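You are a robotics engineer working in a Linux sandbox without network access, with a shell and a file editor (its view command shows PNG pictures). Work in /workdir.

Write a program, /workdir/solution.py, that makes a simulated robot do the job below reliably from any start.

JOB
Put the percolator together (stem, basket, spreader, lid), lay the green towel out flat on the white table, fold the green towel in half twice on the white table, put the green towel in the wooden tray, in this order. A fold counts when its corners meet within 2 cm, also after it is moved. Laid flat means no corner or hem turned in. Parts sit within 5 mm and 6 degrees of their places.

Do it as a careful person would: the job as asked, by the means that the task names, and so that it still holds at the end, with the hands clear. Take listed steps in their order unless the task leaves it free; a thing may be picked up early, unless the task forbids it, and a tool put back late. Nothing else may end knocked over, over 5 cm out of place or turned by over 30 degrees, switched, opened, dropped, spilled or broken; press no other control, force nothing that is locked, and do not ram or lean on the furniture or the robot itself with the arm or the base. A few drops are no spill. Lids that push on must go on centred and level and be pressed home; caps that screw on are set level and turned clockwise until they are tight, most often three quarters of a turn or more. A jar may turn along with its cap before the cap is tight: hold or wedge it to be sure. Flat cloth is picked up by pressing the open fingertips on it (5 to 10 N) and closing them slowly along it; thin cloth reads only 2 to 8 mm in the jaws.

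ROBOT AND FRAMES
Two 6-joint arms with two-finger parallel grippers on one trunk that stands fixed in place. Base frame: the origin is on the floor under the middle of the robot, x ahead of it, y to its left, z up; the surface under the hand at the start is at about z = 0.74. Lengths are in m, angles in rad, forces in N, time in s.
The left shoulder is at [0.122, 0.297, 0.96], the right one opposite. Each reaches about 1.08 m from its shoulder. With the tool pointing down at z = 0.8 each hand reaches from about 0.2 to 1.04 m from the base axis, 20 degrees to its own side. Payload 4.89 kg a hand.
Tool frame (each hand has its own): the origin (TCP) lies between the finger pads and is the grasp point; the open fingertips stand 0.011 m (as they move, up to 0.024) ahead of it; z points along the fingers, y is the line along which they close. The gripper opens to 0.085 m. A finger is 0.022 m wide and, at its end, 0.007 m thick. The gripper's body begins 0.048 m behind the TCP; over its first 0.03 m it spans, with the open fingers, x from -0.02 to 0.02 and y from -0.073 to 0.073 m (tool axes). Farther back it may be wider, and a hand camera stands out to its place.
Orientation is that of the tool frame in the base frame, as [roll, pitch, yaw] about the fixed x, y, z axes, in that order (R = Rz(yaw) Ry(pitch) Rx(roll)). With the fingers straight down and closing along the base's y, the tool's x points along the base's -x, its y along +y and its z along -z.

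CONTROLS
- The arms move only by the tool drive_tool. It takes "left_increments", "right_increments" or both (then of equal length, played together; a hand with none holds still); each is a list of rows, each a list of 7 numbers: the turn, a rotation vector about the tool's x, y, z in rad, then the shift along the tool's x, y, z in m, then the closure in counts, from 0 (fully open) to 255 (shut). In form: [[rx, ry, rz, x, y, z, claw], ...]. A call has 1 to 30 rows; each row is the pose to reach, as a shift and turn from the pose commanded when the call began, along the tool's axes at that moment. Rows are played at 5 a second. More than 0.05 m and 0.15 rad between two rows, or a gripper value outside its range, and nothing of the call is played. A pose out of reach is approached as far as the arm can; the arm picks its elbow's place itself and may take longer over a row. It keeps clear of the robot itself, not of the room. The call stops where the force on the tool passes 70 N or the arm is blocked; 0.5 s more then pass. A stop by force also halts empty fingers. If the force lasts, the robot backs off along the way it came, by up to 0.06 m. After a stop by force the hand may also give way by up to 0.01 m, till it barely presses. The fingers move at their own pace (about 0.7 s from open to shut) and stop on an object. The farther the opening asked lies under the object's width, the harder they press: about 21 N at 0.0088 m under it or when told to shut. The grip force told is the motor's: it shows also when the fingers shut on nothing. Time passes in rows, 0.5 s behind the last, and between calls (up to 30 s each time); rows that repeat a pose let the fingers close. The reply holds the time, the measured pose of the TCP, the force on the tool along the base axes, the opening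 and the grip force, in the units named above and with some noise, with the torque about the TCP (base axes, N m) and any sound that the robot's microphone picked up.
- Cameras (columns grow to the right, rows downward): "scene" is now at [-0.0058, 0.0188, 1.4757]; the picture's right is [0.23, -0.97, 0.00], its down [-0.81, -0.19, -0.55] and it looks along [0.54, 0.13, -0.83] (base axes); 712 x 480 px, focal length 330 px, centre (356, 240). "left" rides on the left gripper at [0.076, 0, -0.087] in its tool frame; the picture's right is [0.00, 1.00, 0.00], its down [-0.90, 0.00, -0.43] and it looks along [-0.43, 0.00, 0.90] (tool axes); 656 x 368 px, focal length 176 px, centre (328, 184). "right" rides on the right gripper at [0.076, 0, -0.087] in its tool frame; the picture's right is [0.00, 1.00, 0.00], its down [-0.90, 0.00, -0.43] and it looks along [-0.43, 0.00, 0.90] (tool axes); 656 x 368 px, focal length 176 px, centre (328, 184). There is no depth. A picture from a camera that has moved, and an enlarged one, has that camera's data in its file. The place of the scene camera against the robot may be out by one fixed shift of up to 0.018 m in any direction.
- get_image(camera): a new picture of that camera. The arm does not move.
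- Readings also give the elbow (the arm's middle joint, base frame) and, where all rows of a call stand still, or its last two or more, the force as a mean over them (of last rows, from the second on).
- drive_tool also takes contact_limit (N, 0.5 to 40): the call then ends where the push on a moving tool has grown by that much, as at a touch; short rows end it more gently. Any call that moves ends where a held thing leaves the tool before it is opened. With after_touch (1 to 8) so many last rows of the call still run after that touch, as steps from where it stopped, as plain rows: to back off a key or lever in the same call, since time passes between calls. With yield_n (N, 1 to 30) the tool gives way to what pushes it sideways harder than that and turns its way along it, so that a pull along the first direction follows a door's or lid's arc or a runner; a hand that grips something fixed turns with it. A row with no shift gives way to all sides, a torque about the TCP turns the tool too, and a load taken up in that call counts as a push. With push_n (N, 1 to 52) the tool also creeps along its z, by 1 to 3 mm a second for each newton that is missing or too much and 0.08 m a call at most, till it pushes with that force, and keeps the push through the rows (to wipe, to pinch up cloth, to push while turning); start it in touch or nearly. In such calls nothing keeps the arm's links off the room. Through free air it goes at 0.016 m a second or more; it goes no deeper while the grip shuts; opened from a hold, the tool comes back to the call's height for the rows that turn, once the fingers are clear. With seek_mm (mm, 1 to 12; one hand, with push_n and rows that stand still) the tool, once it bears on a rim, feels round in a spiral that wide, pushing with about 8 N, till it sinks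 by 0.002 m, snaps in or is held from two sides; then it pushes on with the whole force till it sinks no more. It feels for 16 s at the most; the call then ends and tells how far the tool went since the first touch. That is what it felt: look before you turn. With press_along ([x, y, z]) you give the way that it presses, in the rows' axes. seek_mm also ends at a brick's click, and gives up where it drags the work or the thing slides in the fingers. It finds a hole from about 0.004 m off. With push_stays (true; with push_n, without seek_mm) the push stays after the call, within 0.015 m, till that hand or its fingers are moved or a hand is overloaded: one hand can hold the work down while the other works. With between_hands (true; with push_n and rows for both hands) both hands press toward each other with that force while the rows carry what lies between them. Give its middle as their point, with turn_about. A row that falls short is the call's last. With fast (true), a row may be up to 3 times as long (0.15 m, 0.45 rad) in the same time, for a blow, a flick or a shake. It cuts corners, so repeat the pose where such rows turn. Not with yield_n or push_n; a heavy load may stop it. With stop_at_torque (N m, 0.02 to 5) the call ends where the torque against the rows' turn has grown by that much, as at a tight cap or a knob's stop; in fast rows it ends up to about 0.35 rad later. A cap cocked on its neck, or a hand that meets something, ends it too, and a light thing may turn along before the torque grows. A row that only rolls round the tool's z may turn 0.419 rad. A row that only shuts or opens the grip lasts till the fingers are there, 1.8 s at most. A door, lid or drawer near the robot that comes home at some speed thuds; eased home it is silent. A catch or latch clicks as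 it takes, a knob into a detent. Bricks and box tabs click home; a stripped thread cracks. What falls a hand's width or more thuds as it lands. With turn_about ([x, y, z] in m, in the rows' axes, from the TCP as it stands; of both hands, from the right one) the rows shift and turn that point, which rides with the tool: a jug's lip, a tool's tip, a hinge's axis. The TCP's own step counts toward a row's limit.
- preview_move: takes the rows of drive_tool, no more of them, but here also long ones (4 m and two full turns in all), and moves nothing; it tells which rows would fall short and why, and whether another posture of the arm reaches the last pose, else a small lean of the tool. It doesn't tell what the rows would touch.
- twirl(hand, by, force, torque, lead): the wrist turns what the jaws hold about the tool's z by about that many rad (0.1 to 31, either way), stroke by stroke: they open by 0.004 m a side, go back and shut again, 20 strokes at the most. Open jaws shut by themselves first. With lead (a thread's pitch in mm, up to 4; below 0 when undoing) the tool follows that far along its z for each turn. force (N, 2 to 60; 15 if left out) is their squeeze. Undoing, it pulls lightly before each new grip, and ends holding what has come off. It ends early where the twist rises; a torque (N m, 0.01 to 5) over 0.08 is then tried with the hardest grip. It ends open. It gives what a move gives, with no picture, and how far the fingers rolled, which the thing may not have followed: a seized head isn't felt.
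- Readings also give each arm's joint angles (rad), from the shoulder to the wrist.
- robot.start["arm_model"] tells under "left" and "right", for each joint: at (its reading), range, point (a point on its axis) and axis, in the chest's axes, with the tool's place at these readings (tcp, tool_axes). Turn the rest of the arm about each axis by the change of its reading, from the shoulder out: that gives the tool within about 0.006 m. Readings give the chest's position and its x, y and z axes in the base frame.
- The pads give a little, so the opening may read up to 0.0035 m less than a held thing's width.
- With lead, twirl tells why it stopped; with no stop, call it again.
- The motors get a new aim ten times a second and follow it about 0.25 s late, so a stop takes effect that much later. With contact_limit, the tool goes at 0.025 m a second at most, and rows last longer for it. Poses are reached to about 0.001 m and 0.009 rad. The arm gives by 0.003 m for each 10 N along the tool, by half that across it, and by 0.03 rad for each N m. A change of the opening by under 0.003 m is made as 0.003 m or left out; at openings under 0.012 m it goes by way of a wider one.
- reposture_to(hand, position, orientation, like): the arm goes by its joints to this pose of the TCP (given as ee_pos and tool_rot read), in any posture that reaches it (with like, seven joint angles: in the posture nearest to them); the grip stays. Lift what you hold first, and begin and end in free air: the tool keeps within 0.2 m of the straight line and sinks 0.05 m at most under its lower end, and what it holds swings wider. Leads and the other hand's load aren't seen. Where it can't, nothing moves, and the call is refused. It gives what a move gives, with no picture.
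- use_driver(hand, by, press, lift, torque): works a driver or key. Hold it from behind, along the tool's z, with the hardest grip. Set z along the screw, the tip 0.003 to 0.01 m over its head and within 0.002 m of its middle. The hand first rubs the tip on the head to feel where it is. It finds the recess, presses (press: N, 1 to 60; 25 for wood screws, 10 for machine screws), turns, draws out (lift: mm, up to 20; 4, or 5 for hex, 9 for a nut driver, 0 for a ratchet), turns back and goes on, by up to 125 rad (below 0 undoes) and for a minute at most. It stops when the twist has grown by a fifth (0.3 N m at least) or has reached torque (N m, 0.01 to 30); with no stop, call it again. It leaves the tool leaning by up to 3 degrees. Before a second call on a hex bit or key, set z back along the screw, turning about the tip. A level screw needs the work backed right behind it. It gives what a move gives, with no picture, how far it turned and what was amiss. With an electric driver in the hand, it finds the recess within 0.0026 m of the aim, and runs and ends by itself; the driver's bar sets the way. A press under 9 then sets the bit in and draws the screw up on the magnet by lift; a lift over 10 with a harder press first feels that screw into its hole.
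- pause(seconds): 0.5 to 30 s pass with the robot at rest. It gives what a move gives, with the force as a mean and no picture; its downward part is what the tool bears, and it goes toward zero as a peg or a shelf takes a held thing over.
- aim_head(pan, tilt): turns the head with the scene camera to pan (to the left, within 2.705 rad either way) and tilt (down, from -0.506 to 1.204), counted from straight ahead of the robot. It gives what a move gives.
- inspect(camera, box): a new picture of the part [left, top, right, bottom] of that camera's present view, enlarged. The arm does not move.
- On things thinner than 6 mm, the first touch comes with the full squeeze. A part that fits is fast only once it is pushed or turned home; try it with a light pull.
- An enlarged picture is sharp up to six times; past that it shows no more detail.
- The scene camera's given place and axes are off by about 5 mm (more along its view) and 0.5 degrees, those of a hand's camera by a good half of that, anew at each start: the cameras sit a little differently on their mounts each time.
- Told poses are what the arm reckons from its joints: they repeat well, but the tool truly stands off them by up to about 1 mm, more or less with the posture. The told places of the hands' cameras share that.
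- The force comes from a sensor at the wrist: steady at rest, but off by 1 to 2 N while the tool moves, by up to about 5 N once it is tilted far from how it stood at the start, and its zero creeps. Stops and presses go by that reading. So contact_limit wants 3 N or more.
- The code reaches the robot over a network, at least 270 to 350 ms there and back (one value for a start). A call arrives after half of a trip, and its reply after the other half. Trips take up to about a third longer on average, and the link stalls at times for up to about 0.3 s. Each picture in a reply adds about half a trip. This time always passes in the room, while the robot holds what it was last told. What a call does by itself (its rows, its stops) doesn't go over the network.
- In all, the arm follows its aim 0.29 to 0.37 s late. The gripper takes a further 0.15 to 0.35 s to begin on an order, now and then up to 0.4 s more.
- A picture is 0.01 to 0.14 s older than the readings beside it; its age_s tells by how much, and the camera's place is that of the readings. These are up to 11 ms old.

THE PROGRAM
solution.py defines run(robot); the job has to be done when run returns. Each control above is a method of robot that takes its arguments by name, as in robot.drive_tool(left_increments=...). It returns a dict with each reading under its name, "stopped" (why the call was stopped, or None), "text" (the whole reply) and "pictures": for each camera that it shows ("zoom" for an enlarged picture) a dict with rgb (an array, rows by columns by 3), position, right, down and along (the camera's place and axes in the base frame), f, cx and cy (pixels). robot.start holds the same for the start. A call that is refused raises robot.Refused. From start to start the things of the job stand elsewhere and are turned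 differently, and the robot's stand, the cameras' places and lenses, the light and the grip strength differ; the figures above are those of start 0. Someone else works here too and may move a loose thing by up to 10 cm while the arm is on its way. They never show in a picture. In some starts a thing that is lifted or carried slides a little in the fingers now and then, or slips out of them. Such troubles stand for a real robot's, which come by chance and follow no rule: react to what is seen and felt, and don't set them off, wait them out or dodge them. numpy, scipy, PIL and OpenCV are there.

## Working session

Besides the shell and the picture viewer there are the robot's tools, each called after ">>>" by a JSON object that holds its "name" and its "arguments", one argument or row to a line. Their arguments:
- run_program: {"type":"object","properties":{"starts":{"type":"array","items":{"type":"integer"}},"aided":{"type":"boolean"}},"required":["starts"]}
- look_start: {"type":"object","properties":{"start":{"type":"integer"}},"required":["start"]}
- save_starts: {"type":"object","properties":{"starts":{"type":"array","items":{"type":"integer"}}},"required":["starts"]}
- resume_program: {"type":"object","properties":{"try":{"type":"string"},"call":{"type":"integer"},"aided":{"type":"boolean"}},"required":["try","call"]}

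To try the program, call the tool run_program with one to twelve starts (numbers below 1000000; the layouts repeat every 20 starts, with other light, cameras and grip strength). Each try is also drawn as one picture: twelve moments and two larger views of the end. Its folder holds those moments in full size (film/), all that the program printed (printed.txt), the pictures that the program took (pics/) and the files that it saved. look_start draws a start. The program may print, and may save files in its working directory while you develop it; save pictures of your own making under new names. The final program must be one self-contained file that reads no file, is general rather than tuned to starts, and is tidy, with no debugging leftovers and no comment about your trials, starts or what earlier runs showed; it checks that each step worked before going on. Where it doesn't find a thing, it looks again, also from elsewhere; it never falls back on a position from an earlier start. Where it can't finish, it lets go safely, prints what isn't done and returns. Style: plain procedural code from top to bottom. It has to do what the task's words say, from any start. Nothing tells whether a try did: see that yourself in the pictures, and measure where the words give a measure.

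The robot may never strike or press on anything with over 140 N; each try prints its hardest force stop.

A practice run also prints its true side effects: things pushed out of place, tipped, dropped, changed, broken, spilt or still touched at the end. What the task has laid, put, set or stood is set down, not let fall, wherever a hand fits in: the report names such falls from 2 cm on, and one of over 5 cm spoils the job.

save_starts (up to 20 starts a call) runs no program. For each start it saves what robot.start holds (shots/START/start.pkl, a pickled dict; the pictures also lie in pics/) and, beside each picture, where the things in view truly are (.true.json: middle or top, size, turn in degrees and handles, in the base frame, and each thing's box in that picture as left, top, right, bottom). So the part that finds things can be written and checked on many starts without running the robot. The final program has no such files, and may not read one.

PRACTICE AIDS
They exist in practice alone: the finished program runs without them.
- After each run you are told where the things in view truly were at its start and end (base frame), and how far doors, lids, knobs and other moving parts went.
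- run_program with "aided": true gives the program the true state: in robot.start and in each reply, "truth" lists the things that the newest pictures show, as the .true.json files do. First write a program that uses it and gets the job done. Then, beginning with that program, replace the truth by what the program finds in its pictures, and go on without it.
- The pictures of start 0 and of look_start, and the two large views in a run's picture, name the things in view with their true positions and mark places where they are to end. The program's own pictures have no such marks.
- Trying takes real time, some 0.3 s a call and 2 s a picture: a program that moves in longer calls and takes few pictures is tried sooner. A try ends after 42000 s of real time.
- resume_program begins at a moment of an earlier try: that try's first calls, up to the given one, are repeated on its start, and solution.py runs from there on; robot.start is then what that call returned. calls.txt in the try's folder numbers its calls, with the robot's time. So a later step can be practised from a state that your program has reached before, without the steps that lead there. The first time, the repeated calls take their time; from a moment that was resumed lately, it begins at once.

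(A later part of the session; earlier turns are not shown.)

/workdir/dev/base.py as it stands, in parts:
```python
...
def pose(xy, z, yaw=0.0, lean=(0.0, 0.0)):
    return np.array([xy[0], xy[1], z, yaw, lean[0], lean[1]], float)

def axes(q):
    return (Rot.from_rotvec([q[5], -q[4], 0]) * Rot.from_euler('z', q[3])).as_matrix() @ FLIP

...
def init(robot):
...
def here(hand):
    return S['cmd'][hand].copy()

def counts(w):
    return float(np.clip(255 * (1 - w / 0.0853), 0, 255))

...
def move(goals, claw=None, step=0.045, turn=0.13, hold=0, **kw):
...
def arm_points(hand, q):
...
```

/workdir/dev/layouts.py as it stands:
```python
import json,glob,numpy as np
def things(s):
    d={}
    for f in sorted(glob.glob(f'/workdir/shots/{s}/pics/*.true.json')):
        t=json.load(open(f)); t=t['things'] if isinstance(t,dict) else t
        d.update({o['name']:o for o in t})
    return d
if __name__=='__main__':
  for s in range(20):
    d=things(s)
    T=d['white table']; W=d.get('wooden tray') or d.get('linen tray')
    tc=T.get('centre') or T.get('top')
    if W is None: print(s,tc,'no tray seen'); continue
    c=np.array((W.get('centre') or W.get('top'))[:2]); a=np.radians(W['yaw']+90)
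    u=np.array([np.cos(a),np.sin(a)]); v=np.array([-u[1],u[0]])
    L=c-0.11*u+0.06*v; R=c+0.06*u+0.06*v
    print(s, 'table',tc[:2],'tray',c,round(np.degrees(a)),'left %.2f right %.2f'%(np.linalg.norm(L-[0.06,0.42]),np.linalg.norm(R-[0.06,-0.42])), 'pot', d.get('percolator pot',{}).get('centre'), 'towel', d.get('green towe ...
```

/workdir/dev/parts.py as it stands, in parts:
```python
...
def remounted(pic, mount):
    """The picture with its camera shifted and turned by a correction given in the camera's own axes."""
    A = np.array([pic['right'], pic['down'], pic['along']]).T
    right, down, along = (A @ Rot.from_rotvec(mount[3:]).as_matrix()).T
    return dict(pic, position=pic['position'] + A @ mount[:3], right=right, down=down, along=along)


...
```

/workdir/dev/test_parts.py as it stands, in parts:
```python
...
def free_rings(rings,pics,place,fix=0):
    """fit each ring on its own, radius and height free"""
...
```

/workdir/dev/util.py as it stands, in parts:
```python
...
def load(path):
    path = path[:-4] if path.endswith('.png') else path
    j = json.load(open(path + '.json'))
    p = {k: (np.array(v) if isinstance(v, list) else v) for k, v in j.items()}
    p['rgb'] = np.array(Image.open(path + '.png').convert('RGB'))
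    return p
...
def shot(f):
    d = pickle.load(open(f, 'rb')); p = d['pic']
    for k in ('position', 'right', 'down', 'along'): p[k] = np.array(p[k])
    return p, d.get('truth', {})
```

View /workdir/tmp/a.png

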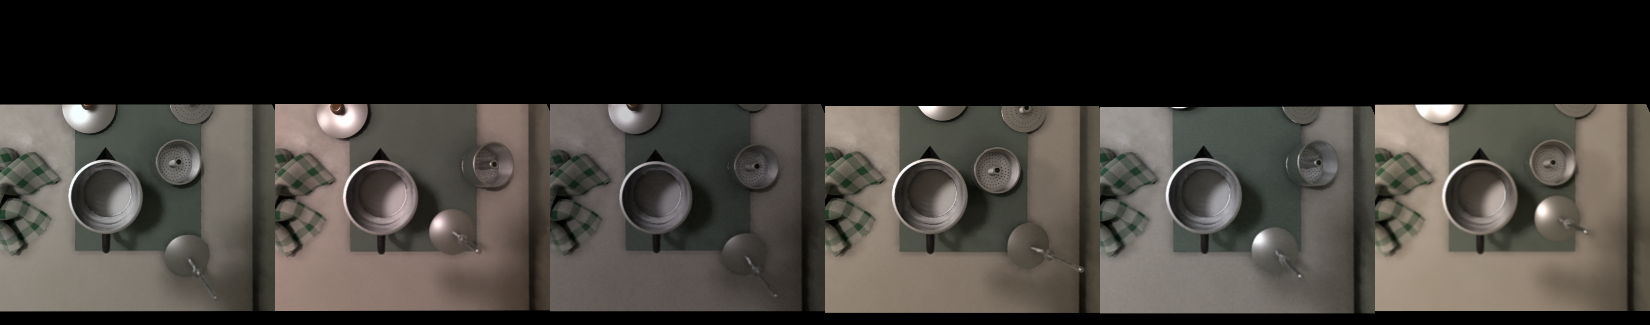

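```bash
cd /workdir; cat > tmp/q.py <<'E'
exec(open('/workdir/dev/test_parts.py').read().split("if __name__")[0])
from layouts import things
for s in range(20):
    d=things(s); T=np.array(d['white table'].get('top') or d['white table']['centre'])[:2]
    o='%2d %s'%(s,T)
    for n in ['pump stem','coffee basket','spreader disc','percolator lid']:
        c=np.array(d[n]['centre']); q=pose(c[:2],d[n]['foot_top_z'][1]); e=arm_points('left',q)[1]
        o+=' | r%.2f wall%6.3f'%(np.hypot(c[0]-0.06,c[1]-0.42),T[1]+0.625-e[1])
    print(o)
m=np.array([0.0017,0.0021,-0.0022,0.007,-0.0016,-0.0152])
L=lambda *ns:[remounted(shot('runs/037_start0/shot%03d.pkl'%n)[0],m) for n in ns]
free_rings([(0.0085,0.06),(0.008,0.063)],L(5,6),np.array([0.6113,0.6501,0.749,0,0]))
free_rings([(0.039,0.0),(0.039,0.002)],L(10,11),np.array([0.445,0.6481,0.749,0,0]))
E
python3 tmp/q.py
cat > dev/t20.py <<'E'
def run(robot):
    init(robot)
    h = 'left'
    move({h: pose((0.45, 0.42), 1.05, -math.pi / 2)}, claw=counts(0.04))
    q0 = here(h); R0 = axes(q0)
    for yaw in (-math.pi / 2, 0, math.pi / 2, math.pi * 0.9):
        for z in (0.78, 0.95, 1.1):
            out = []
            for r in (0.30, 0.26, 0.23, 0.20, 0.17):
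                q = pose((0.06 + r, 0.42), z, yaw)
                row = [*map(float, Rot.from_matrix(R0.T @ axes(q)).as_rotvec()), *map(float, R0.T @ (q[:3] - q0[:3])), 120]
                p = robot.preview_move(left_increments=[row])
                out.append(p['text'].replace('\n', ' / ')[:100] if r in (0.3, 0.17) and z == 0.78 and yaw == 0 else 'short' in p['text'] and 'no row' not in p['text'].lower())
            print(round(yaw, 1), z, out)
    print(p)
E
cat dev/base.py dev/t20.py > solution.py
```

```text
 0 [0.675 0.145] | r0.60 wall 0.070 | r0.45 wall 0.107 | r0.33 wall 0.182 | r0.28 wall 0.288
 1 [ 0.675 -0.005] | r0.61 wall 0.035 | r0.42 wall 0.077 | r0.31 wall 0.084 | r0.33 wall 0.192
 2 [0.675 0.095] | r0.62 wall 0.050 | r0.44 wall 0.109 | r0.33 wall 0.154 | r0.27 wall 0.241
 3 [0.775 0.195] | r0.71 wall 0.062 | r0.58 wall 0.101 | r0.46 wall 0.118 | r0.42 wall 0.256
 4 [0.775 0.045] | r0.67 wall 0.043 | r0.52 wall 0.090 | r0.39 wall 0.098 | r0.41 wall 0.221
 5 [0.725 0.095] | r0.66 wall 0.061 | r0.48 wall 0.097 | r0.37 wall 0.124 | r0.33 wall 0.230
 6 [0.725 0.145] | r0.67 wall 0.083 | r0.54 wall 0.060 | r0.43 wall 0.100 | r0.31 wall 0.263
 7 [0.675 0.145] | r0.60 wall 0.085 | r0.46 wall 0.124 | r0.38 wall 0.125 | r0.28 wall 0.272
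 8 [0.825 0.195] | r0.78 wall 0.066 | r0.64 wall 0.087 | r0.52 wall 0.098 | r0.42 wall 0.250
 9 [0.775 0.045] | r0.63 wall 0.051 | r0.53 wall 0.078 | r0.41 wall 0.064 | r0.40 wall 0.239
10 [0.775 0.095] | r0.67 wall 0.072 | r0.54 wall 0.091 | r0.41 wall 0.104 | r0.41 wall 0.198
11 [0.625 0.045] | r0.55 wall 0.039 | r0.41 wall 0.066 | r0.31 wall 0.099 | r0.28 wall 0.221
12 [0.675 0.045] | r0.56 wall 0.068 | r0.45 wall 0.045 | r0.27 wall 0.146 | r0.34 wall 0.238
13 [0.725 0.145] | r0.68 wall 0.074 | r0.56 wall 0.065 | r0.37 wall 0.138 | r0.33 wall 0.252
14 [ 0.725 -0.005] | r0.64 wall 0.018 | r0.46 wall 0.050 | r0.34 wall 0.109 | r0.35 wall 0.193
15 [0.725 0.045] | r0.60 wall 0.042 | r0.48 wall 0.085 | r0.36 wall 0.130 | r0.35 wall 0.235
16 [0.725 0.095] | r0.69 wall 0.039 | r0.51 wall 0.059 | r0.38 wall 0.096 | r0.36 wall 0.231
17 [0.725 0.095] | r0.67 wall 0.066 | r0.49 wall 0.099 | r0.38 wall 0.116 | r0.32 wall 0.209
18 [ 0.725 -0.005] | r0.64 wall 0.001 | r0.48 wall 0.078 | r0.38 wall 0.057 | r0.34 wall 0.157
19 [ 0.725 -0.005] | r0.61 wall 0.046 | r0.42 wall 0.078 | r0.31 wall 0.100 | r0.33 wall 0.191
    ring (0.0085, 0.06) -> [-0.0618  0.0636  8.802  61.5572] inl 0.50
    ring (0.008, 0.063) -> [-0.073   0.0614  8.7996 61.5742] inl 0.50
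    ring (0.039, 0.0) -> [ 0.4765  0.6083 39.3876 -0.558 ] inl 0.53
    ring (0.039, 0.002) -> [ 0.4327  0.5096 39.3961 -0.7843] inl 0.54
```

>>> {"name": "run_program", "arguments": {
  "starts": [0]
}}

```text
start 0: the program ran to its end; ended at 25 s after 61 calls; force stops 0; side effects: none; picture: runs/039_start0/film.png
truly, at the start (base frame, m): pump stem middle [0.611, 0.65, 0.811], turned 152.0 degrees; coffee basket middle [0.445, 0.648, 0.769], turned 88.0 degrees; spreader disc middle [0.333, 0.6, 0.757], turned -102.0 degrees; percolator lid middle [0.339, 0.403, 0.765], turned -118.0 degrees; green towel middle [0.541, 0.255, 0.757], its own corners [[0.518, 0.381, 0.741], [0.453, 0.284, 0.741], [0.621, 0.194, 0.741], [0.587, 0.373, 0.741]], 31% lying open; white table top [0.675, 0.145, 0.74], turned -90.0 degrees; linen tray top [0.554, -0.25, 0.745], turned -73.0 degrees; percolator pot middle [0.546, 0.485, 0.814], turned -90.0 degrees; draining board middle [0.475, 0.545, 0.744], turned -90.0 degrees; wooden tray middle [0.554, -0.25, 0.754], turned -73.0 degrees
truly, at the end (base frame, m): pump stem middle [0.611, 0.65, 0.811], turned 152.0 degrees; coffee basket middle [0.445, 0.648, 0.769], turned 88.0 degrees; spreader disc middle [0.333, 0.6, 0.757], turned -102.0 degrees; percolator lid middle [0.339, 0.403, 0.765], turned -118.0 degrees; green towel middle [0.541, 0.255, 0.757], its own corners [[0.518, 0.381, 0.741], [0.453, 0.284, 0.741], [0.621, 0.194, 0.741], [0.587, 0.373, 0.741]], 31% lying open; white table top [0.675, 0.145, 0.74], turned -90.0 degrees; linen tray top [0.554, -0.25, 0.745], turned -73.0 degrees; percolator pot middle [0.546, 0.485, 0.814], turned -90.0 degrees; draining board middle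 [0.475, 0.545, 0.744], turned -90.0 degrees; wooden tray middle [0.554, -0.25, 0.754], turned -73.0 degrees
-1.6 0.78 [False, True, True, True, True]
-1.6 0.95 [False, False, False, True, True]
-1.6 1.1 [False, False, False, False, True]
0 0.78 ['every row is in reach', True, True, True, "left hand would fall short: row 1 (row 1: the arm would meet the robot's body; short by 0.088 m and "]
0 0.95 [False, False, False, True, True]
0 1.1 [False, False, False, False, True]
1.6 0.78 [False, True, True, True, True]
1.6 0.95 [False, False, False, True, True]
1.6 1.1 [False, False, False, False, True]
2.8 0.78 [True, True, True, True, True]
2.8 0.95 [True, True, True, True, True]
2.8 1.1 [True, True, True, True, True]
{'stopped': None, 'text': 'left hand would fall short: row 1 (row 1: joint 6 at its end (1 is at the shoulder); short by 0.108 m and 0.908 rad; no clear posture reaches the last pose from here; it does with the tool turned by [0.244, -0.087, 0.0] rad about the base axes)', 'left hand would fall short': 'row 1 (row 1: joint 6 at its end (1 is at the shoulder); short by 0.108 m and 0.908 rad; no clear posture reaches the last pose from here; it does with the tool turned by [0.244, -0.087, 0.0] rad about the base axes)', 'pictures': {}}
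```

```bash
mkdir -p /workdir/src; cd /workdir; cat > src/a_motion.py <<'E'
"""Puts the percolator together, lays the green towel flat, folds it twice and puts it in the tray.

A hand's pose is [x, y, z, yaw, lean x, lean y]: at yaw 0 the jaws close along y and the camera stands
on the robot's side; the lean is the way and the angle that the fingertips swing from straight down.
"""
import math

import cv2
import numpy as np
from scipy.optimize import least_squares
from scipy.signal import fftconvolve
from scipy.spatial.transform import Rotation as Rot

HANDS = ('left', 'right')
SIDE = {'left': 1, 'right': -1}
TABLE = 0.74
FLIP = np.diag([-1.0, 1.0, -1.0])
UP = np.array([0.0, 0.0, 1.0])
QUARTER = math.pi / 2

S = {}  # the robot, its last readings, the poses last asked for, and what has been found


class Unfinished(Exception):
    """A step could not be done."""


# ---------------------------------------------------------------- geometry

def unit(v):
    return np.asarray(v, float) / max(np.linalg.norm(v), 1e-9)


def wrap(a):
    return (a + np.pi) % (2 * np.pi) - np.pi


def heading(a):
    return np.array([math.cos(a), math.sin(a)])


def bearing(v):
    return math.atan2(v[1], v[0])


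def perp(v):
    return np.array([-v[1], v[0]])


def apart(a, b):
    return float(np.linalg.norm(np.asarray(a) - b))


def pose(xy, z, yaw=0.0, lean=(0.0, 0.0)):
    return np.array([xy[0], xy[1], z, yaw, lean[0], lean[1]], float)


def axes(q):
    return (Rot.from_rotvec([q[5], -q[4], 0]) * Rot.from_euler('z', q[3])).as_matrix() @ FLIP


def pose_of(position, R, near_yaw):
    sideways = np.hypot(R[0, 2], R[1, 2])
    lean = R[:2, 2] * math.atan2(sideways, -R[2, 2]) / max(sideways, 1e-9)
    level = Rot.from_rotvec([-lean[1], lean[0], 0]).as_matrix() @ R @ FLIP
    return np.array([*position, near_yaw + wrap(bearing(level[:, 0]) - near_yaw), *lean])


def shifted(q, d):
    return q + np.pad(np.asarray(d, float), (0, 6 - len(d)))


def at_height(q, z):
    return shifted(q, [0, 0, z - q[2]])


def inset(box, xy):
    """How far points lie inside a rectangle; below zero outside it."""
    u = heading(box['turn'])
    d = np.asarray(xy) - box['at']
    return np.minimum(box['size'][0] / 2 - np.abs(d @ u), box['size'][1] / 2 - np.abs(d @ perp(u)))


# ---------------------------------------------------------------- the arms' bodies

def arm_points(hand, q):
    """The arm's base, the forearm's end, the wrist's two bends, and the bearing of the arm's plane."""
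    base = np.array([0.06, 0.42 * SIDE[hand], 0.96])
    z = axes(q)[:, 2]
    wrist = q[:3] - 0.242 * z
    d = wrist - base
    swing = bearing(d) + SIDE[hand] * math.asin(min(1, 0.1333 / np.hypot(d[0], d[1])))
    n = np.append(perp(heading(swing)), 0)
    bend = wrist - 0.0997 * unit(np.cross(z, n))
    return base, bend + SIDE[hand] * 0.1333 * n, bend, wrist, swing


def body(hand, q):
    """The arm at this pose as a set of balls: their centres and radii."""
    base, end, bend, wrist, swing = arm_points(hand, q)
    n, d, far = np.append(perp(heading(swing)), 0), unit(end - base), apart(end, base)
    along = (far ** 2 + 0.425 ** 2 - 0.392 ** 2) / (2 * far)
    up = np.cross(d, n)
    elbow = base + along * d + math.sqrt(max(0.425 ** 2 - along ** 2, 0)) * up * np.sign(up[2])
    inner, p, (x, y, z) = -SIDE[hand] * n, q[:3], axes(q).T
    links = [(base + 0.138 * inner, elbow + 0.138 * inner, 0.062), (elbow + 0.138 * inner, elbow, 0.062),
             (elbow, end, 0.045), (end - 0.02 * inner, bend, 0.045), (bend, wrist, 0.045),
             (wrist - 0.02 * z, p - 0.09 * z, 0.045), (p - 0.06 * z - 0.045 * y, p - 0.06 * z + 0.045 * y, 0.028),
             (p - 0.04 * z, p + 0.01 * z, 0.016), (p - 0.11 * z, p - 0.09 * z + 0.08 * x, 0.02)]
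    t = np.linspace(0, 1, 12)[:, None]
    return np.concatenate([a + t * (b - a) for a, b, _ in links]), np.repeat([r for _, _, r in links], len(t))


def room(hand, q):
    """The least of the arm's margins at this pose: to the walls, to its own base, and to its joints' ends."""
    base, end, _, wrist, swing = arm_points(hand, q)
    centres, radii = body(hand, q)
    u = heading(S['table']['turn'])
    along_edges = (centres[:, :2] - S['table']['at']) @ np.array([u, perp(u)]).T
    walls = (S['table']['size'] / 2 + 0.015 - along_edges - radii[:, None]).min()
    near = apart(wrist[:2], base[:2]) - np.interp(q[2], [0.8, 0.95], [0.275, 0.225])
    return min(walls, near, 0.82 - apart(end, base), 0.2 * (3.05 - abs(q[3] - swing)))


def within_reach(hand, q):
    """The nearest pose at the same height that leaves the arm room."""
    for r in np.arange(0, 0.4, 0.015):
        q_best = max((shifted(q, r * heading(a)) for a in np.arange(8 if r else 1) * np.pi / 4), key=lambda p: room(hand, p))
        if room(hand, q_best) >= 0.02:
            break
    return q_best


# ---------------------------------------------------------------- moving

def measured(hand):
    r = S['last']
    R = Rot.from_euler('xyz', r[hand + '_tool_rot']).as_matrix()
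    return pose_of(r[hand + '_ee_pos'], R, -SIDE[hand] * r[hand + '_joint angles'][0])


def here(hand):
    return S['asked'][hand].copy()


def opening(hand):
    return S['last'][hand + '_gripper_width']


def fingertips(width):
    """How far the fingertips stand ahead of the TCP at this opening."""
    return math.sqrt(0.0572 ** 2 - (width / 2 - 0.005) ** 2) - 0.0327


def rows_for(q0, path):
    R0 = axes(q0)
    return [[*map(float, Rot.from_matrix(R0.T @ axes(q)).as_rotvec()), *map(float, R0.T @ (q[:3] - q0[:3])),
             float(np.clip(255 * (1 - width / 0.0853), 0, 255))] for q, width in path]


def play(paths, **options):
    """Plays a list of (pose, opening) for each hand given. True if they all arrived."""
    n = max(len(path) for path in paths.values())
    paths = {h: path + path[-1:] * (n - len(path)) for h, path in paths.items()}
    for i in range(0, n, 30):
        part = {h: path[i:i + 30] for h, path in paths.items()}
        S['last'] = S['robot'].drive_tool(**{h + '_increments': rows_for(here(h), part[h]) for h in part}, **options)
        arrived = not S['last']['stopped']
        for h in part:
            q, S['width'][h] = part[h][-1][0].copy(), part[h][-1][1]
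            m = measured(h)
            off, turned = apart(m[:3], q[:3]), np.abs(m[3:] - q[3:]).max()
            arrived = arrived and (off < 0.01 or 'push_n' in options) and turned < 0.06
            if S['last']['stopped'] or 'push_n' in options or off > 0.002:
                q[:3] = m[:3]
            if turned > 0.02:
                q[3:] = m[3:]
            S['asked'][h] = q
        if not arrived:
            dbg('  stopped:', (S['last']['stopped'] or 'short ' + S['last']['text'][-150:].replace('\n', ' / '))[:110])
            return False
    return True


def move(goals, width=None, step=0.045, turn=0.13, hold=0, **options):
    """Moves each hand given through its pose or poses, all hands in step. True if they arrived."""
    goals = {h: np.atleast_2d(g) for h, g in goals.items()}
    now, paths = {h: here(h) for h in goals}, {h: [] for h in goals}
    for k in range(max(len(g) for g in goals.values())):
        way = {h: g[min(k, len(g) - 1)] - now[h] for h, g in goals.items()}
        n = max(1, *(math.ceil(max(np.linalg.norm(d[:3]) / step, np.linalg.norm(d[3:]) / turn) - 1e-6) for d in way.values()))
        for h in goals:
            paths[h] += [(now[h] + way[h] * j / n, S['width'][h] if width is None else width) for j in range(1, n + 1)]
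            now[h] = now[h] + way[h]
    return play({h: path + path[-1:] * hold for h, path in paths.items()}, **options)


def travel(hand, q, over, **options):
    """Goes to a pose by way of this height at least."""
    q0 = here(hand)
    return move({hand: [at_height(q0, max(q0[2], over)), at_height(q, max(q[2], over)), q]}, **options)


def set_jaws(hand, width):
    move({hand: here(hand)}, width=width, hold=1)


def park(hand):
    travel(hand, within_reach(hand, pose((0.42, 0.45 * SIDE[hand]), 1.05, -SIDE[hand] * QUARTER / 2)), 1.0, width=0.085)


def begin(robot):
    S.update(robot=robot, last=robot.start, lens={}, mount={h: np.zeros(6) for h in HANDS})
    S['asked'] = {h: measured(h) for h in HANDS}
    S['width'] = {h: opening(h) for h in HANDS}
    for h in HANDS:
        pic, q = robot.start['pictures'][h], measured(h)
        R = axes(q)
        S['lens'][h] = dict(pic, position=R.T @ (pic['position'] - q[:3]), **{k: R.T @ pic[k] for k in ('right', 'down', 'along')})


E
cat > src/b_seeing.py <<'E'
# ---------------------------------------------------------------- pictures

def project(pic, points):
    d = np.asarray(points, float) - pic['position']
    depth = np.maximum(d @ pic['along'], 0.01)
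    return np.stack([pic['cx'] + pic['f'] * (d @ pic['right']) / depth, pic['cy'] + pic['f'] * (d @ pic['down']) / depth], -1)


def remounted(pic, mount):
    """The picture with its camera shifted and turned by a correction given in the camera's own axes."""
    A = np.array([pic['right'], pic['down'], pic['along']]).T
    right, down, along = (A @ Rot.from_rotvec(mount[3:]).as_matrix()).T
    return dict(pic, position=pic['position'] + A @ mount[:3], right=right, down=down, along=along)


def picture(hand, centre=None, radius=0.0):
    """A picture from a hand's camera: whole, or enlarged to what lies within radius of a point."""
    if centre is None:
        pic = S['robot'].get_image(camera=hand)['pictures'][hand]
    else:
        q, lens = measured(hand), S['lens'][hand]
        R, size = axes(q), np.array(lens['rgb'].shape[1::-1], float)
        camera = dict(lens, position=q[:3] + R @ lens['position'], **{k: R @ lens[k] for k in ('right', 'down', 'along')})
        uv = project(camera, [centre + radius * np.append(heading(a), 0) for a in np.arange(12) * np.pi / 6])
        low, high = np.clip([uv.min(0), uv.max(0)], 0, size)
        half = size / 2 * np.clip(((high - low) / size).max(), 1 / 5, 0.99)
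        middle = np.clip((low + high) / 2, half, size - half)
        pic = S['robot'].inspect(camera=hand, box=[int(v) for v in (*(middle - half), *(middle + half))])['pictures']['zoom']
    pic = remounted(dict(pic, position=np.asarray(pic['position'])), S['mount'][hand])
    dbg_picture(pic)
    return pic


def camera_over(hand, xy, z, yaw):
    """The pose that puts the hand's camera over a point, or as near to that as the arm has room for."""
    return within_reach(hand, pose(np.asarray(xy) + 0.076 * heading(yaw), z, yaw))


def sample(image, uv):
    uv = np.asarray(uv - 0.5, np.float32)
    return cv2.remap(image, uv[..., 0], uv[..., 1], cv2.INTER_LINEAR)


def open_view(pic, uv):
    """Which of these points lie in the picture and clear of the hand's own open fingers."""
    h, w = pic['rgb'].shape[:2]
    side, down = np.abs(uv[..., 0] - pic['cx']) / pic['f'], (uv[..., 1] - pic['cy']) / pic['f']
    hand = (down > 0.1) & (side < 0.55 + 1.25 * (down - 0.1)) & ((side > 0.27) | (down > 0.53))
    return (uv[..., 0] > 1) & (uv[..., 0] < w - 1) & (uv[..., 1] > 1) & (uv[..., 1] < h - 1) & ~hand


def plan_view(pic, middle, size, cell, z, turn=0.0):
    """A picture laid onto a level plane, rows along heading(turn): its colours, what of it is seen, and each cell's place."""
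    a, b = [(np.arange(n) - (n - 1) / 2) * cell for n in np.round(np.array(size) / cell).astype(int)]
    xy = middle + a[:, None, None] * heading(turn) + b[None, :, None] * perp(heading(turn))
    uv = np.clip(project(pic, np.dstack([xy, np.full(xy.shape[:2], z)])), -9, 9999)
    blur = max(0.4, 0.4 * pic['f'] * cell / (pic['position'][2] - z))
    return sample(cv2.GaussianBlur(pic['rgb'].astype(np.float32), (0, 0), blur), uv), open_view(pic, uv), xy


def mosaic(pics, middle, size, cell, z):
    """Maps of a level plane, mostly from the camera that looks most straight down: 'edges' (complex numbers that
    turn twice as fast as the edge does), 'tint' (greener than red, beside the table) and 'holes' (dark spots)."""
    maps, total = {'edges': 0, 'tint': 0, 'holes': 0}, 0.02
    for pic in pics:
        rgb, seen, xy = plan_view(pic, middle, size, cell, z)
        if not seen.any():
            continue
        tone = np.log(rgb + 40)
        slope = (cv2.Sobel(tone, cv2.CV_32F, 0, 1) + 1j * cv2.Sobel(tone, cv2.CV_32F, 1, 0)) / 8
        slant = np.linalg.norm(xy - pic['position'][:2], axis=2) / (pic['position'][2] - z)
        weight = cv2.erode(seen.astype(np.uint8), np.ones((5, 5))) / (1 + slant ** 2) ** 3
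        hue, grey = tone[..., 1] - tone[..., 0], cv2.blur(tone.mean(2), (3, 3))
        maps['edges'] += weight * (slope * slope).sum(2) / ((np.abs(slope) ** 2).sum(2) + 0.02 ** 2)
        maps['tint'] += weight * (hue - np.median(hue[seen]))
        maps['holes'] += weight * (cv2.morphologyEx(grey, cv2.MORPH_CLOSE, np.ones((7, 7))) - grey)
        total += weight
    return {'xy': xy, 'cell': cell, **{k: m / total for k, m in maps.items()}}


# ---------------------------------------------------------------- finding shapes by their edges
# A shape is its edges' points and tangents in its own frame. Its place is
# [x, y, z of its base, slope of its axis toward x, toward y, turn about the axis].

def circles(*rings):
    """The shape made of level circles, each given as (radius, height)."""
    points, tangents = [], []
    for radius, height in rings:
        a = np.linspace(0, 2 * np.pi, int(16 + 1600 * radius), endpoint=False)
        points.append(np.stack([radius * np.cos(a), radius * np.sin(a), height + 0 * a], 1))
        tangents.append(np.stack([-np.sin(a), np.cos(a), 0 * a], 1))
    return np.concatenate(points), np.concatenate(tangents)


def rectangle(size, height=0.0):
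    """The shape made of a level rectangle's sides, without their ends."""
    t, (x, y) = np.linspace(-0.45, 0.45, 60)[:, None], np.eye(3)[:2]
    sides = [(s * a * (a[:2] @ size) / 2 + t * b * (b[:2] @ size) + height * UP, b + 0 * t) for a, b in ((x, y), (y, x)) for s in (1, -1)]
    return tuple(np.concatenate(part) for part in zip(*sides))


def axes_at(place):
    z = unit([place[3], place[4], 1.0])
    x = unit(np.cross([0, 1, 0], z))
    return np.array([x, np.cross(z, x), z]).T @ Rot.from_euler('z', place[5]).as_matrix()


def shape_scores(maps, shape, turn=0.0):
    """For every cell of a mosaic, how well the shape centred there lies on the edges."""
    points, tangents = [(part[:, :2] @ [1, 1j]) * np.exp(1j * turn) for part in shape]
    cells = np.round(np.array([points.real, points.imag]) / maps['cell']).astype(int)
    n = np.abs(cells).max(1) + 3
    kernel = np.zeros(2 * n + 1, complex)
    np.add.at(kernel, tuple(cells + n[:, None]), -tangents.conj() ** 2 / len(points))
    kernel = cv2.GaussianBlur(kernel.real, (0, 0), 0.7) + 1j * cv2.GaussianBlur(kernel.imag, (0, 0), 0.7)
    return fftconvolve(maps['edges'], kernel[::-1, ::-1], 'same').real


def find_rectangle(maps, size, turns, filled=None):
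    """The best place and turn for a rectangle of this size, by its edges and by what fills it."""
    best, xy = {'score': -1.0}, maps['xy']
    for turn in turns:
        score = shape_scores(maps, rectangle(size), turn)
        if filled is not None:
            area = inset({'at': xy.mean((0, 1)), 'turn': turn, 'size': size}, xy) > 0
            score = (score + fftconvolve(filled, area / area.sum(), 'same')) / 2
        if score.max() > best['score']:
            best = {'score': score.max(), 'at': xy.reshape(-1, 2)[score.argmax()], 'turn': turn, 'size': np.array(size)}
    return best


def nearest_edges(pic, uv, normals, reach):
    """How far along its normal each point's edge lies, in pixels, and whether one is there."""
    t = np.arange(-reach - 1, reach + 1.01, 0.5)
    gx, gy = [sample(g, uv[:, None] + t[None, :, None] * normals[:, None]) for g in pic['slopes']]
    nx, ny = normals[:, 0, None, None], normals[:, 1, None, None]
    across, along = np.linalg.norm(gx * nx + gy * ny, axis=2), np.linalg.norm(gy * nx - gx * ny, axis=2)
    a, b, c = across[:, :-2], across[:, 1:-1], across[:, 2:]
    peak = (b >= a) & (b > c) & (b > 0.012) & (along[:, 1:-1] < 0.5 * b)
    i, k = np.arange(len(uv)), (peak * np.minimum(b, 0.06) * np.exp(-(t[1:-1] / (reach + 1)) ** 2)).argmax(1)
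    a, b, c = a[i, k], b[i, k], c[i, k]
    return t[k + 1] + 0.25 * (c - a) / np.maximum(2 * b - a - c, 1e-6), peak[i, k]


def fit_shape(shape, pics, place, slack, reaches=(8, 5, 3, 2, 2)):
    """Lays a shape onto the edges in the pictures. slack tells how far each number of the place may be out, and with
    six more, those of the camera's mounting. Gives the place, the share of its points on an edge, and that mounting."""
    for pic in pics:
        if 'slopes' not in pic:
            tone = np.log(cv2.GaussianBlur(pic['rgb'].astype(np.float32), (0, 0), 0.9) + 40)
            pic['slopes'] = [cv2.Sobel(tone, cv2.CV_32F, dx, 1 - dx, scale=1 / 8) for dx in (1, 0)]
    spread = np.diag(np.pad(np.array(slack, float), (0, 12 - len(slack))))[np.flatnonzero(slack)]
    start, change = np.pad(place, (0, 6)), np.zeros(len(spread))

    def seen_at(change, points):
        x = start + change @ spread
        world = x[:3] + points @ axes_at(x).T
        return [project(remounted(pic, x[6:]) if x[6:].any() else pic, world) for pic in pics]

    def misses(change):
        gaps = [((uv[found] - edge) * normals).sum(1) for uv, (found, edge, normals) in zip(seen_at(change, shape[0]), marks)]
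        return np.concatenate(gaps + [0.5 * change])

    for reach in reaches:
        marks = []
        for pic, uv, ahead in zip(pics, seen_at(change, shape[0]), seen_at(change, shape[0] + 1e-4 * shape[1])):
            normals = (ahead - uv)[:, ::-1] * [1, -1] / np.linalg.norm(ahead - uv, axis=1, keepdims=True)
            off, found = nearest_edges(pic, uv, normals, reach)
            marks.append((found, (uv + off[:, None] * normals)[found], normals[found]))
        best = least_squares(misses, change, loss='cauchy', f_scale=0.3 * reach, max_nfev=12)
        change = best.x
    x = start + change @ spread
    return x[:6], (np.abs(best.fun[:-len(change)]) < 1).sum() / (len(shape[0]) * len(pics)), x[6:]


def best_fit(shape, pics, place, slack, shifts):
    """The best of several fits that begin at these shifts of the place: its place and its share."""
    return max((fit_shape(shape, pics, shifted(place, d), slack)[:2] for d in shifts), key=lambda fit: fit[1])


def calibrate(hand, shape, place, radius, views):
    """Finds how the hand's camera truly sits, from views of a level shape of known height. Gives the shape's place."""
    pics, centre = [], place[:3] + shape[0].mean(0)
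    for offset, z, yaw in views:
        move({hand: camera_over(hand, place[:2] + offset, z, yaw)})
        pics.append(picture(hand, centre, radius))
    slack = [0.01, 0.01, 0, 0, 0, 0.05] + [0.003] * 3 + [0.006] * 3
    starts = [(dx, dy) for dx in (0, -0.004, 0.004) for dy in (0, -0.004, 0.004)]
    place, share, mount = max((fit_shape(shape, pics, shifted(place, d), slack, (20, 14, 8, 5, 3, 2, 2)) for d in starts), key=lambda fit: fit[1])
    dbg('calibrated', hand, place, share, mount)
    if share < 0.4:
        return None
    S['mount'][hand] = S['mount'][hand] + mount
    return place


# ---------------------------------------------------------------- the table, the draining board and the tray

TABLE_SIZE, BOARD_SIZE, TRAY_SIZE = (0.8, 1.25), (0.35, 0.25), (0.3, 0.225)
BOARD, TRAY_RIM = TABLE + 0.009, TABLE + 0.028
ANY_TURN = np.radians(np.arange(-90, 90, 3))


def survey():
    """Finds the table, the draining board and the tray from high above."""
    pics = []
    for x in (0.47, 0.62, 0.36):
        move({h: [at_height(here(h), max(here(h)[2], 1.1)), pose((x, y), 1.2)] for h, y in zip(HANDS, (0.35, -0.2))}, width=0.085)
        pics += [picture(h) for h in HANDS]
        maps = mosaic(pics, np.array([0.7, 0.1]), (1.4, 2.0), 0.005, TABLE)
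        S['table'] = find_rectangle(maps, TABLE_SIZE, np.radians(np.arange(-8, 8.1)))
        maps = mosaic(pics, S['table']['at'], TABLE_SIZE, 0.004, BOARD)
        S['board'] = find_rectangle(maps, BOARD_SIZE, ANY_TURN, maps['tint'] > 0.04)
        maps = mosaic(pics, S['table']['at'], TABLE_SIZE, 0.004, TRAY_RIM)
        S['tray'] = find_rectangle(maps, TRAY_SIZE, ANY_TURN, maps['tint'] < -0.1)
        dbg('survey', *[(k, S[k]['score'], S[k]['at'], S[k]['turn']) for k in ('table', 'board', 'tray')])
        if S['table']['score'] > 0.25 and S['board']['score'] > 0.45 and S['tray']['score'] > 0.6:
            return
    raise Unfinished('the table, the draining board and the tray were not all found')


E
cat > src/c_percolator.py <<'E'
# ---------------------------------------------------------------- the percolator
# rings: the circular edges. top: the height of the rod, tube, hub or knob that the part is held by; thick: its
# diameter; deep: how far the fingers reach down it; lean: how far they may lean; seat: its base over the pot's.

PARTS = {
    'pot': {'rings': [(0.0494, 0.13), (0.0456, 0.13)], 'top': 0.13},
    'stem': {'rings': [(0.044, 0.003)], 'top': 0.124, 'thick': 0.007, 'deep': 0.03, 'lean': 0.55, 'seat': 0.004},
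    'basket': {'rings': [(0.0396, 0.04), (0.0368, 0.04), (0.0072, 0.04), (0.0041, 0.04)],
               'top': 0.04, 'thick': 0.015, 'deep': 0.018, 'lean': 0.35, 'seat': 0.066},
    'spreader': {'rings': [(0.0416, 0.003), (0.0082, 0.016), (0.004, 0.016)],
                 'top': 0.016, 'thick': 0.017, 'deep': 0.0105, 'lean': 0.25, 'seat': 0.106},
    'lid': {'rings': [(0.0503, 0.008), (0.0123, 0.031)], 'top': 0.037, 'thick': 0.026, 'deep': 0.014, 'lean': 0.35, 'seat': 0.123},
}
ORDER = ('stem', 'basket', 'spreader', 'lid')
ROD_END = circles((0.0035, 0.0), (0.0025, 0.001))
LOOSE = [0.01, 0.01, 0.005, 0.1, 0.1]
LOOK_Z = 0.94


def shape_of(name):
    return circles(*PARTS[name]['rings'])


def point_on(place, height):
    return place[:3] + height * axes_at(place)[:, 2]


def part_scores(name, pics, middle, size):
    """For every cell round a point, how much it looks like this part standing there."""
    rings = PARTS[name]['rings']
    maps = mosaic(pics, middle, size, 0.002, BOARD + rings[0][1])
    score = shape_scores(maps, circles(rings[0]))
    maps = mosaic(pics, middle, size, 0.002, BOARD + (0.016 if name == 'stem' else rings[-1][1]))
    hole, knob = [cv2.dilate(np.clip(m, 0, 1), np.ones((5, 5))) for m in (maps['holes'] / 0.4, -maps['tint'] / 0.25)]
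    mark = {'pot': score, 'stem': 1 - np.maximum(hole, knob), 'basket': hole, 'spreader': hole, 'lid': knob}[name]
    return score * (0.6 + 0.6 * mark) * (inset(S['table'], maps['xy']) > 0), maps['xy']


def overview(names, wide):
    """Looks over the draining board, or more widely round it, and gives these parts' rough places."""
    pics, middle = [], S['board']['at']
    for dx, dy in ((-0.1, -0.09), (-0.1, 0.08), (0.12, 0.08), (0.12, -0.09)) + wide * ((0.25, -0.25), (-0.1, -0.28), (0.3, 0.05)):
        travel('left', camera_over('left', middle + [dx, dy], 1.08, -QUARTER), 1.0, width=0.085)
        pics.append(picture('left', np.append(middle + [dx, dy - 0.02], BOARD), 0.18))
    scores, places = {}, {}
    for name in names:
        scores[name], xy = part_scores(name, pics, middle, (0.7 + 0.3 * wide, 0.6 + 0.4 * wide))
    taken = [S['pot'][:2]] if 'pot' not in names else []
    while scores:
        free = np.all([np.linalg.norm(xy - at, axis=2) > 0.06 for at in taken], axis=0)
        name = max(scores, key=lambda n: (scores[n] * free).max())
        score = scores.pop(name) * free
        taken.append(xy.reshape(-1, 2)[score.argmax()])
        places[name] = np.array([*taken[-1], BOARD, 0, 0, 0])
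        dbg('  overview', name, taken[-1], score.max())
    return places


def locate(name, place):
    """The exact place of a part that is near this one, from two views; None if it isn't there."""
    pics, (radius, height) = [], PARTS[name]['rings'][0]
    for dx in (0.05, -0.05):
        travel('left', camera_over('left', place[:2] + [dx, 0], max(LOOK_Z, place[2] + height + 0.11), -QUARTER), LOOK_Z, width=0.085)
        pics.append(picture('left', point_on(place, height), radius + 0.035))
    maps = mosaic(pics, place[:2], (0.17, 0.17), 0.0015, place[2] + height)
    near = np.linalg.norm(maps['xy'] - place[:2], axis=2) < 0.035
    xy = maps['xy'].reshape(-1, 2)[(shape_scores(maps, circles((radius, 0))) * near).argmax()]
    tilts = [np.zeros(5)] + [[*(-height * 0.17 * heading(a)), 0, *(0.17 * heading(a))] for a in np.arange(4) * QUARTER]
    place, share = best_fit(shape_of(name), pics, np.array([*xy, place[2], 0, 0, 0]), LOOSE, tilts)
    dbg_part('located', name, place, share)
    return place if share > 0.42 else None


def grip_pose(name, place, yaw, lean):
    """The pose that holds a part by its top, the jaws closing square to its axis and leaning about that line."""
    part = PARTS[name]
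    R = axes_at(place) @ axes(pose((0, 0), 0, yaw)) @ Rot.from_euler('y', lean).as_matrix()
    deep = part['deep'] - 0.011 * abs(math.sin(lean))
    return pose_of(point_on(place, part['top'] - deep / 2) + (deep / 2 - fingertips(part['thick'])) * R[:, 2], R, yaw)


def choose_grip(name, place):
    """The most upright grip on a part that leaves the arm room and keeps the hand off the pot."""
    def cost(yaw, lean):
        q = grip_pose(name, place, yaw, lean)
        centres, radii = body('left', q)
        over = centres[:, 2] - point_on(S['pot'], 0.13)[2]
        beside = np.linalg.norm(centres[:, :2] - S['pot'][:2], axis=1) - 0.06
        off_pot = (np.hypot(np.maximum(over, 0), np.maximum(beside, 0)) - radii).min() if apart(place[:2], S['pot'][:2]) > 0.04 else 1
        return 40 * max(0, 0.022 - room('left', q)) + 20 * max(0, 0.025 - off_pot) + abs(lean) + 0.03 * abs(yaw + QUARTER)
    leans = np.linspace(-1, 1, 11) * PARTS[name]['lean']
    yaw, lean = min(((y, l) for y in np.radians(np.arange(-135, 181, 15)) for l in leans), key=lambda g: cost(*g))
    dbg('  grip', name, yaw, lean, cost(yaw, lean), room('left', grip_pose(name, place, yaw, lean)))
    return grip_pose(name, place, yaw, lean)


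def carried(place, q0, q1):
    """Where a held part goes as the hand goes from one pose to another."""
    R = axes(q1) @ axes(q0).T
    z = R @ axes_at(place)[:, 2]
    return np.array([*(q1[:3] + R @ (place[:3] - q0[:3])), z[0] / z[2], z[1] / z[2], 0])


def carrying_to(q, place, goal):
    """The pose that brings a part, held at pose q, from its place to another."""
    a, b = axes_at(place)[:, 2], axes_at(goal)[:, 2]
    R = Rot.from_rotvec(unit(np.cross(a, b)) * math.acos(min(1, a @ b))).as_matrix()
    return pose_of(goal[:3] + R @ (q[:3] - place[:3]), R @ axes(q), q[3])


def holds(name):
    return abs(opening('left') - PARTS[name]['thick']) < 0.005


def pick_up(name, place):
    """Takes hold of a part and lifts it a little. Gives its place in the hand, or None."""
    part, grip = PARTS[name], choose_grip(name, place)
    up = axes_at(place)[:, 2] if name == 'basket' else UP
    travel('left', shifted(grip, (part['deep'] + 0.02) * up), LOOK_Z + 0.02, width=part['thick'] + 0.045, step=0.035)
    radius, height = part['rings'][0]
    again, share, _ = fit_shape(shape_of(name), [picture('left', point_on(place, height), radius + 0.015)], place, [0.01, 0.01], (5, 3, 2))
    dbg_part('  before the grip', name, again, share)
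    if share < 0.25 or apart(again[:2], place[:2]) > 0.003:
        return None
    set_jaws('left', part['thick'] + 0.02)
    if move({'left': grip}, step=0.005, contact_limit=5) or apart(here('left')[:3], grip[:3]) < 0.003:
        set_jaws('left', 0)
        q = measured('left')
        if holds(name) and move({'left': shifted(here('left'), 0.02 * up)}, step=0.01) and holds(name):
            return carried(place, q, measured('left'))
    set_jaws('left', part['thick'] + 0.02)
    move({'left': shifted(here('left'), 0.04 * up)}, step=0.02)
    return None


def seat_of(name, raised=0.0):
    return np.array([*point_on(S['pot'], PARTS[name]['seat'] + raised), *S['pot'][3:]])


def find_pot():
    """Finds the pot again, where it was or else anywhere near the draining board."""
    for tries in range(4):
        pot = locate('pot', overview(['pot'], tries > 1)['pot'] if tries or 'pot' not in S else S['pot'])
        if pot is not None:
            if np.hypot(*pot[3:5]) < 0.04:
                pot[2:5] = min((TABLE, BOARD), key=lambda z: abs(z - pot[2])), 0, 0
            S['pot'] = pot
            return
    raise Unfinished('the pot was not found')


def find_rod():
    """Where the stem's rod ends, beside the pot's axis; None if it isn't in the pot."""
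    end = point_on(seat_of('stem'), PARTS['stem']['top'] - 0.001)
    travel('left', camera_over('left', end[:2], 0.96, -QUARTER), 0.96, width=0.085)
    pic = picture('left', end, 0.06)
    pot, pot_share, _ = fit_shape(shape_of('pot'), [pic], S['pot'], [0.01, 0.01])
    shifts = [(dx, dy) for dx in (0, -0.0015, 0.0015) for dy in (0, -0.0015, 0.0015)]
    rod, share = best_fit(ROD_END, [pic], np.array([*(end + pot[:3] - S['pot'][:3]), 0, 0, 0]), [0.002, 0.002], shifts)
    dbg('  rod', rod[:3] - end, share, 'pot', pot[:2] - S['pot'][:2], pot_share)
    return rod[:3] - end - (pot[:3] - S['pot'][:3]) if share > 0.4 and pot_share > 0.3 else None


def put_in(name, held, offset):
    """Brings the held part over the pot, looks at both, and lowers it onto its seat. True if it got there."""
    part = PARTS[name]
    hover = PARTS['pot']['top'] + 0.025 - part['seat']
    for tries in range(4):
        q0 = measured('left')
        goal = carrying_to(q0, held, shifted(seat_of(name, hover), offset))
        clear = q0[2] + seat_of(name, hover)[2] - held[2]
        if not (travel('left', goal, clear, step=0.03) and holds(name)):
            return False
        q1 = measured('left')
        held = carried(held, q0, q1)
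        pic = picture('left', (point_on(held, part['rings'][0][1]) + point_on(S['pot'], 0.13)) / 2, 0.075)
        slides = [np.zeros(5)] + [d * axes(q1)[:, k] for k in (0, 2) for d in (-0.008, -0.004, 0.004, 0.008)]
        seen, share = best_fit(shape_of(name), [pic], held, [0.003, 0.003, 0.003, 0.05, 0.05], slides)
        pot, pot_share, _ = fit_shape(shape_of('pot'), [pic], S['pot'], [0.01, 0.01], (5, 3, 2))
        dbg('  in hand', seen - held, share, 'pot', pot[:2] - S['pot'][:2], pot_share)
        held = seen if share > 0.25 else held
        aim = [carrying_to(q1, held, shifted(seat_of(name, raised), offset)) + here('left') - q1 for raised in (hover - 0.017, hover - 0.037, 0.004, -0.006)]
        move({'left': aim[0]}, step=0.01)
        if name == 'lid' or (move({'left': aim[1]}, step=0.002, contact_limit=3) and (name == 'spreader' or move({'left': aim[2]}, step=0.005, contact_limit=4))):
            move({'left': aim[3]}, step=0.002, contact_limit=4)
        held = carried(held, q1, measured('left'))
        dbg('  lowered to', held[:3] - seat_of(name)[:3], S['last']['left_force'])
        if held[2] - seat_of(name)[2] < 0.003:
            return True
    return False


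def assemble():
    places = overview(['pot', *ORDER], False)
    S['pot'] = places['pot']
    find_pot()
    views = [((0, 0), 0.95, -QUARTER), ((-0.06, 0), 0.97, 0), ((0, -0.09), 1.03, 0), ((0, -0.06), 0.97, QUARTER), ((0.06, 0), 1.0, 2 * QUARTER), ((0, 0.08), 1.0, 2 * QUARTER)]
    S['pot'] = calibrate('left', shape_of('pot'), S['pot'], 0.07, views)
    for name in ORDER:
        offset = find_rod() if name in ('basket', 'spreader') else np.zeros(3)
        place = locate(name, places[name])
        held = pick_up(name, place)
        ok = put_in(name, held, offset)
        set_jaws('left', PARTS[name]['thick'] + 0.015)
        move({'left': shifted(here('left'), 0.05 * UP)}, step=0.02)
        dbg('put', name, ok)
        locate(name, seat_of(name))


E
cat > src/z_run.py <<'E'
def run(robot):
    begin(robot)
    survey()
    park('right')
    assemble()
E
cat > dev/debug.py <<'E'

import pickle, time, traceback
np.set_printoptions(precision=4, suppress=True, linewidth=200, legacy='1.25')
_T0 = time.time()
NAMES = {'pot': 'percolator pot', 'stem': 'pump stem', 'basket': 'coffee basket', 'spreader': 'spreader disc', 'lid': 'percolator lid'}
def _fmt(a):
    if isinstance(a, (float, np.floating)): return '%.3f' % a
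    if isinstance(a, (tuple, list)): return '(' + ' '.join(_fmt(x) for x in a) + ')'
    return str(a)
def dbg(*a):
    with open('log.txt', 'a') as f:
        f.write('%3d %4.0f ' % (S.get('calls', 0), S['last'].get('clock', 0)) + ' '.join(_fmt(x) for x in a) + '\n')
def truth():
    return S.get('truth', {})
def dbg_picture(pic):
    S['n'] = S.get('n', 0) + 1
    pickle.dump({'pic': pic, 'truth': truth(), 'asked': dict(S['asked']), 'call': S.get('calls', 0), 'S': {k: S[k] for k in ('table', 'board', 'tray', 'mount', 'pot') if k in S}}, open('shot%03d.pkl' % S['n'], 'wb'))
def dbg_part(tag, name, place, share):
    t = truth().get(NAMES[name])
    e = ''
    if t:
        e = 'err %s tilt %.1f/%d' % (np.round(1000 * (point_on(place, PARTS[name]['top'] / 2) - t['centre'] + ([0.0105, 0, 0] if name == 'pot' else 0)), 1), math.degrees(math.atan(np.hypot(*place[3:5]))), t['tilt'])
    dbg(tag, name, '#%d' % S['n'], place[:5], share, e)
class _Spy:
    def __init__(self, robot):
        self._r = robot; self.start = robot.start; self.Refused = robot.Refused
    def __getattr__(self, k):
        f = getattr(self._r, k)
        def g(**kw):
            r = f(**kw)
            S['calls'] = S.get('calls', 0) + 1
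            t = r.get('truth')
            if t and r.get('pictures'):
                S['truth'] = {o['name']: o for o in (t['things'] if isinstance(t, dict) else t)}
            return r
        return g
_run = run
def run(robot):
    try:
        _run(_Spy(robot))
    except Exception:
        dbg(traceback.format_exc())
        print(traceback.format_exc()[-400:])
    dbg('real time %.0f' % (time.time() - _T0))
E
cat > dev/build.py <<'E'
"""build.py dev|final [run file]"""
import sys, glob, re
files = sorted(glob.glob('/workdir/src/[a-y]_*.py')) + [sys.argv[2] if len(sys.argv) > 2 else '/workdir/src/z_run.py']
s = ''.join(open(f).read() for f in files)
if sys.argv[1] == 'dev':
    s += open('/workdir/dev/debug.py').read()
else:
    s = ''.join(l for l in s.splitlines(True) if not re.match(r'\s*dbg(_\w+)?\(', l))
compile(s, 'solution.py', 'exec')
open('/workdir/solution.py', 'w').write(s)
print(len(s.splitlines()), 'lines')
E
python3 dev/build.py dev
cat > dev/env.py <<'E'
import sys, glob; sys.path.insert(0, '/workdir/dev')
for _f in sorted(glob.glob('/workdir/src/[a-y]_*.py')): exec(compile(open(_f).read(), _f, 'exec'))
def run(r): pass
exec(open('/workdir/dev/debug.py').read())
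def dbg(*a): print(*[_fmt(x) for x in a])
from util import save
def shot(f, use=True):
    d = pickle.load(open(f, 'rb')); p = d['pic']
    for k in ('position', 'right', 'down', 'along'): p[k] = np.array(p[k])
    if use: S.update(d.get('S', {})); S['truth'] = d.get('truth', {})
    return p
def overlay(pic, shape, place, size=300):
    uv=project(pic, place[:3]+shape[0]@axes_at(place).T); c=(uv.min(0)+uv.max(0))/2; R=(uv.max(0)-uv.min(0)).max()*0.65; s=size/(2*R)
    M=np.array([[s,0,size/2-s*(c[0]-0.5)],[0,s,size/2-s*(c[1]-0.5)]])
    im=cv2.warpAffine(pic['rgb'],M,(size,size),flags=cv2.INTER_CUBIC)
    for q in (uv-c)*s+size/2: cv2.circle(im,(int(round(q[0]*8)),int(round(q[1]*8))),6,(255,0,0),-1,cv2.LINE_AA,3)
    return im
E
cat > tmp/q.py <<'E'
exec(open('/workdir/dev/env.py').read())
d='runs/038_start18/'
P=[shot(d+'shot%03d.pkl'%n) for n in range(1,6)]
maps = mosaic(P[:2], np.array([0.7, 0.1]), (1.4, 2.0), 0.005, TABLE)
S['table'] = find_rectangle(maps, TABLE_SIZE, np.radians(np.arange(-8, 8.1))); print(S['table'])
maps = mosaic(P[:2], S['table']['at'], TABLE_SIZE, 0.004, BOARD)
S['board'] = find_rectangle(maps, BOARD_SIZE, ANY_TURN, maps['tint'] > 0.04); print(S['board'])
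for n in PARTS:
    sc,xy=part_scores(n,P[2:],S['board']['at'],(0.7,0.6)); print(n,sc.max(),xy.reshape(-1,2)[sc.argmax()])
S['pot']=np.array([0.586,0.335,0.749,0,0,0]); S['table']['at']=np.array([0.725,-0.005])
t=time.time(); print(choose_grip('stem',np.array([0.687,0.523,0.747,0,0.19,0])),time.time()-t)
E
python3 tmp/q.py
```

```text
700 lines
{'score': 0.367002369419311, 'at': array([ 0.7125, -0.0075]), 'turn': 0.0, 'size': array([0.8 , 1.25])}
{'score': 0.6660197570692177, 'at': array([0.5185, 0.3905]), 'turn': 0.0, 'size': array([0.35, 0.25])}
pot 0.8105003777225022 [0.5835 0.3335]
stem 0.5873869940256552 [0.6835 0.5175]
basket 0.900883164195724 [0.5395 0.4495]
spreader 0.6879965003343002 [0.4195 0.5095]
lid 0.6367843943475575 [0.3915 0.3495]
  grip stem -1.571 0.550 0.844 0.015
[ 0.687   0.5395  0.8685 -1.5708 -0.      0.3622] 0.11535167694091797
```

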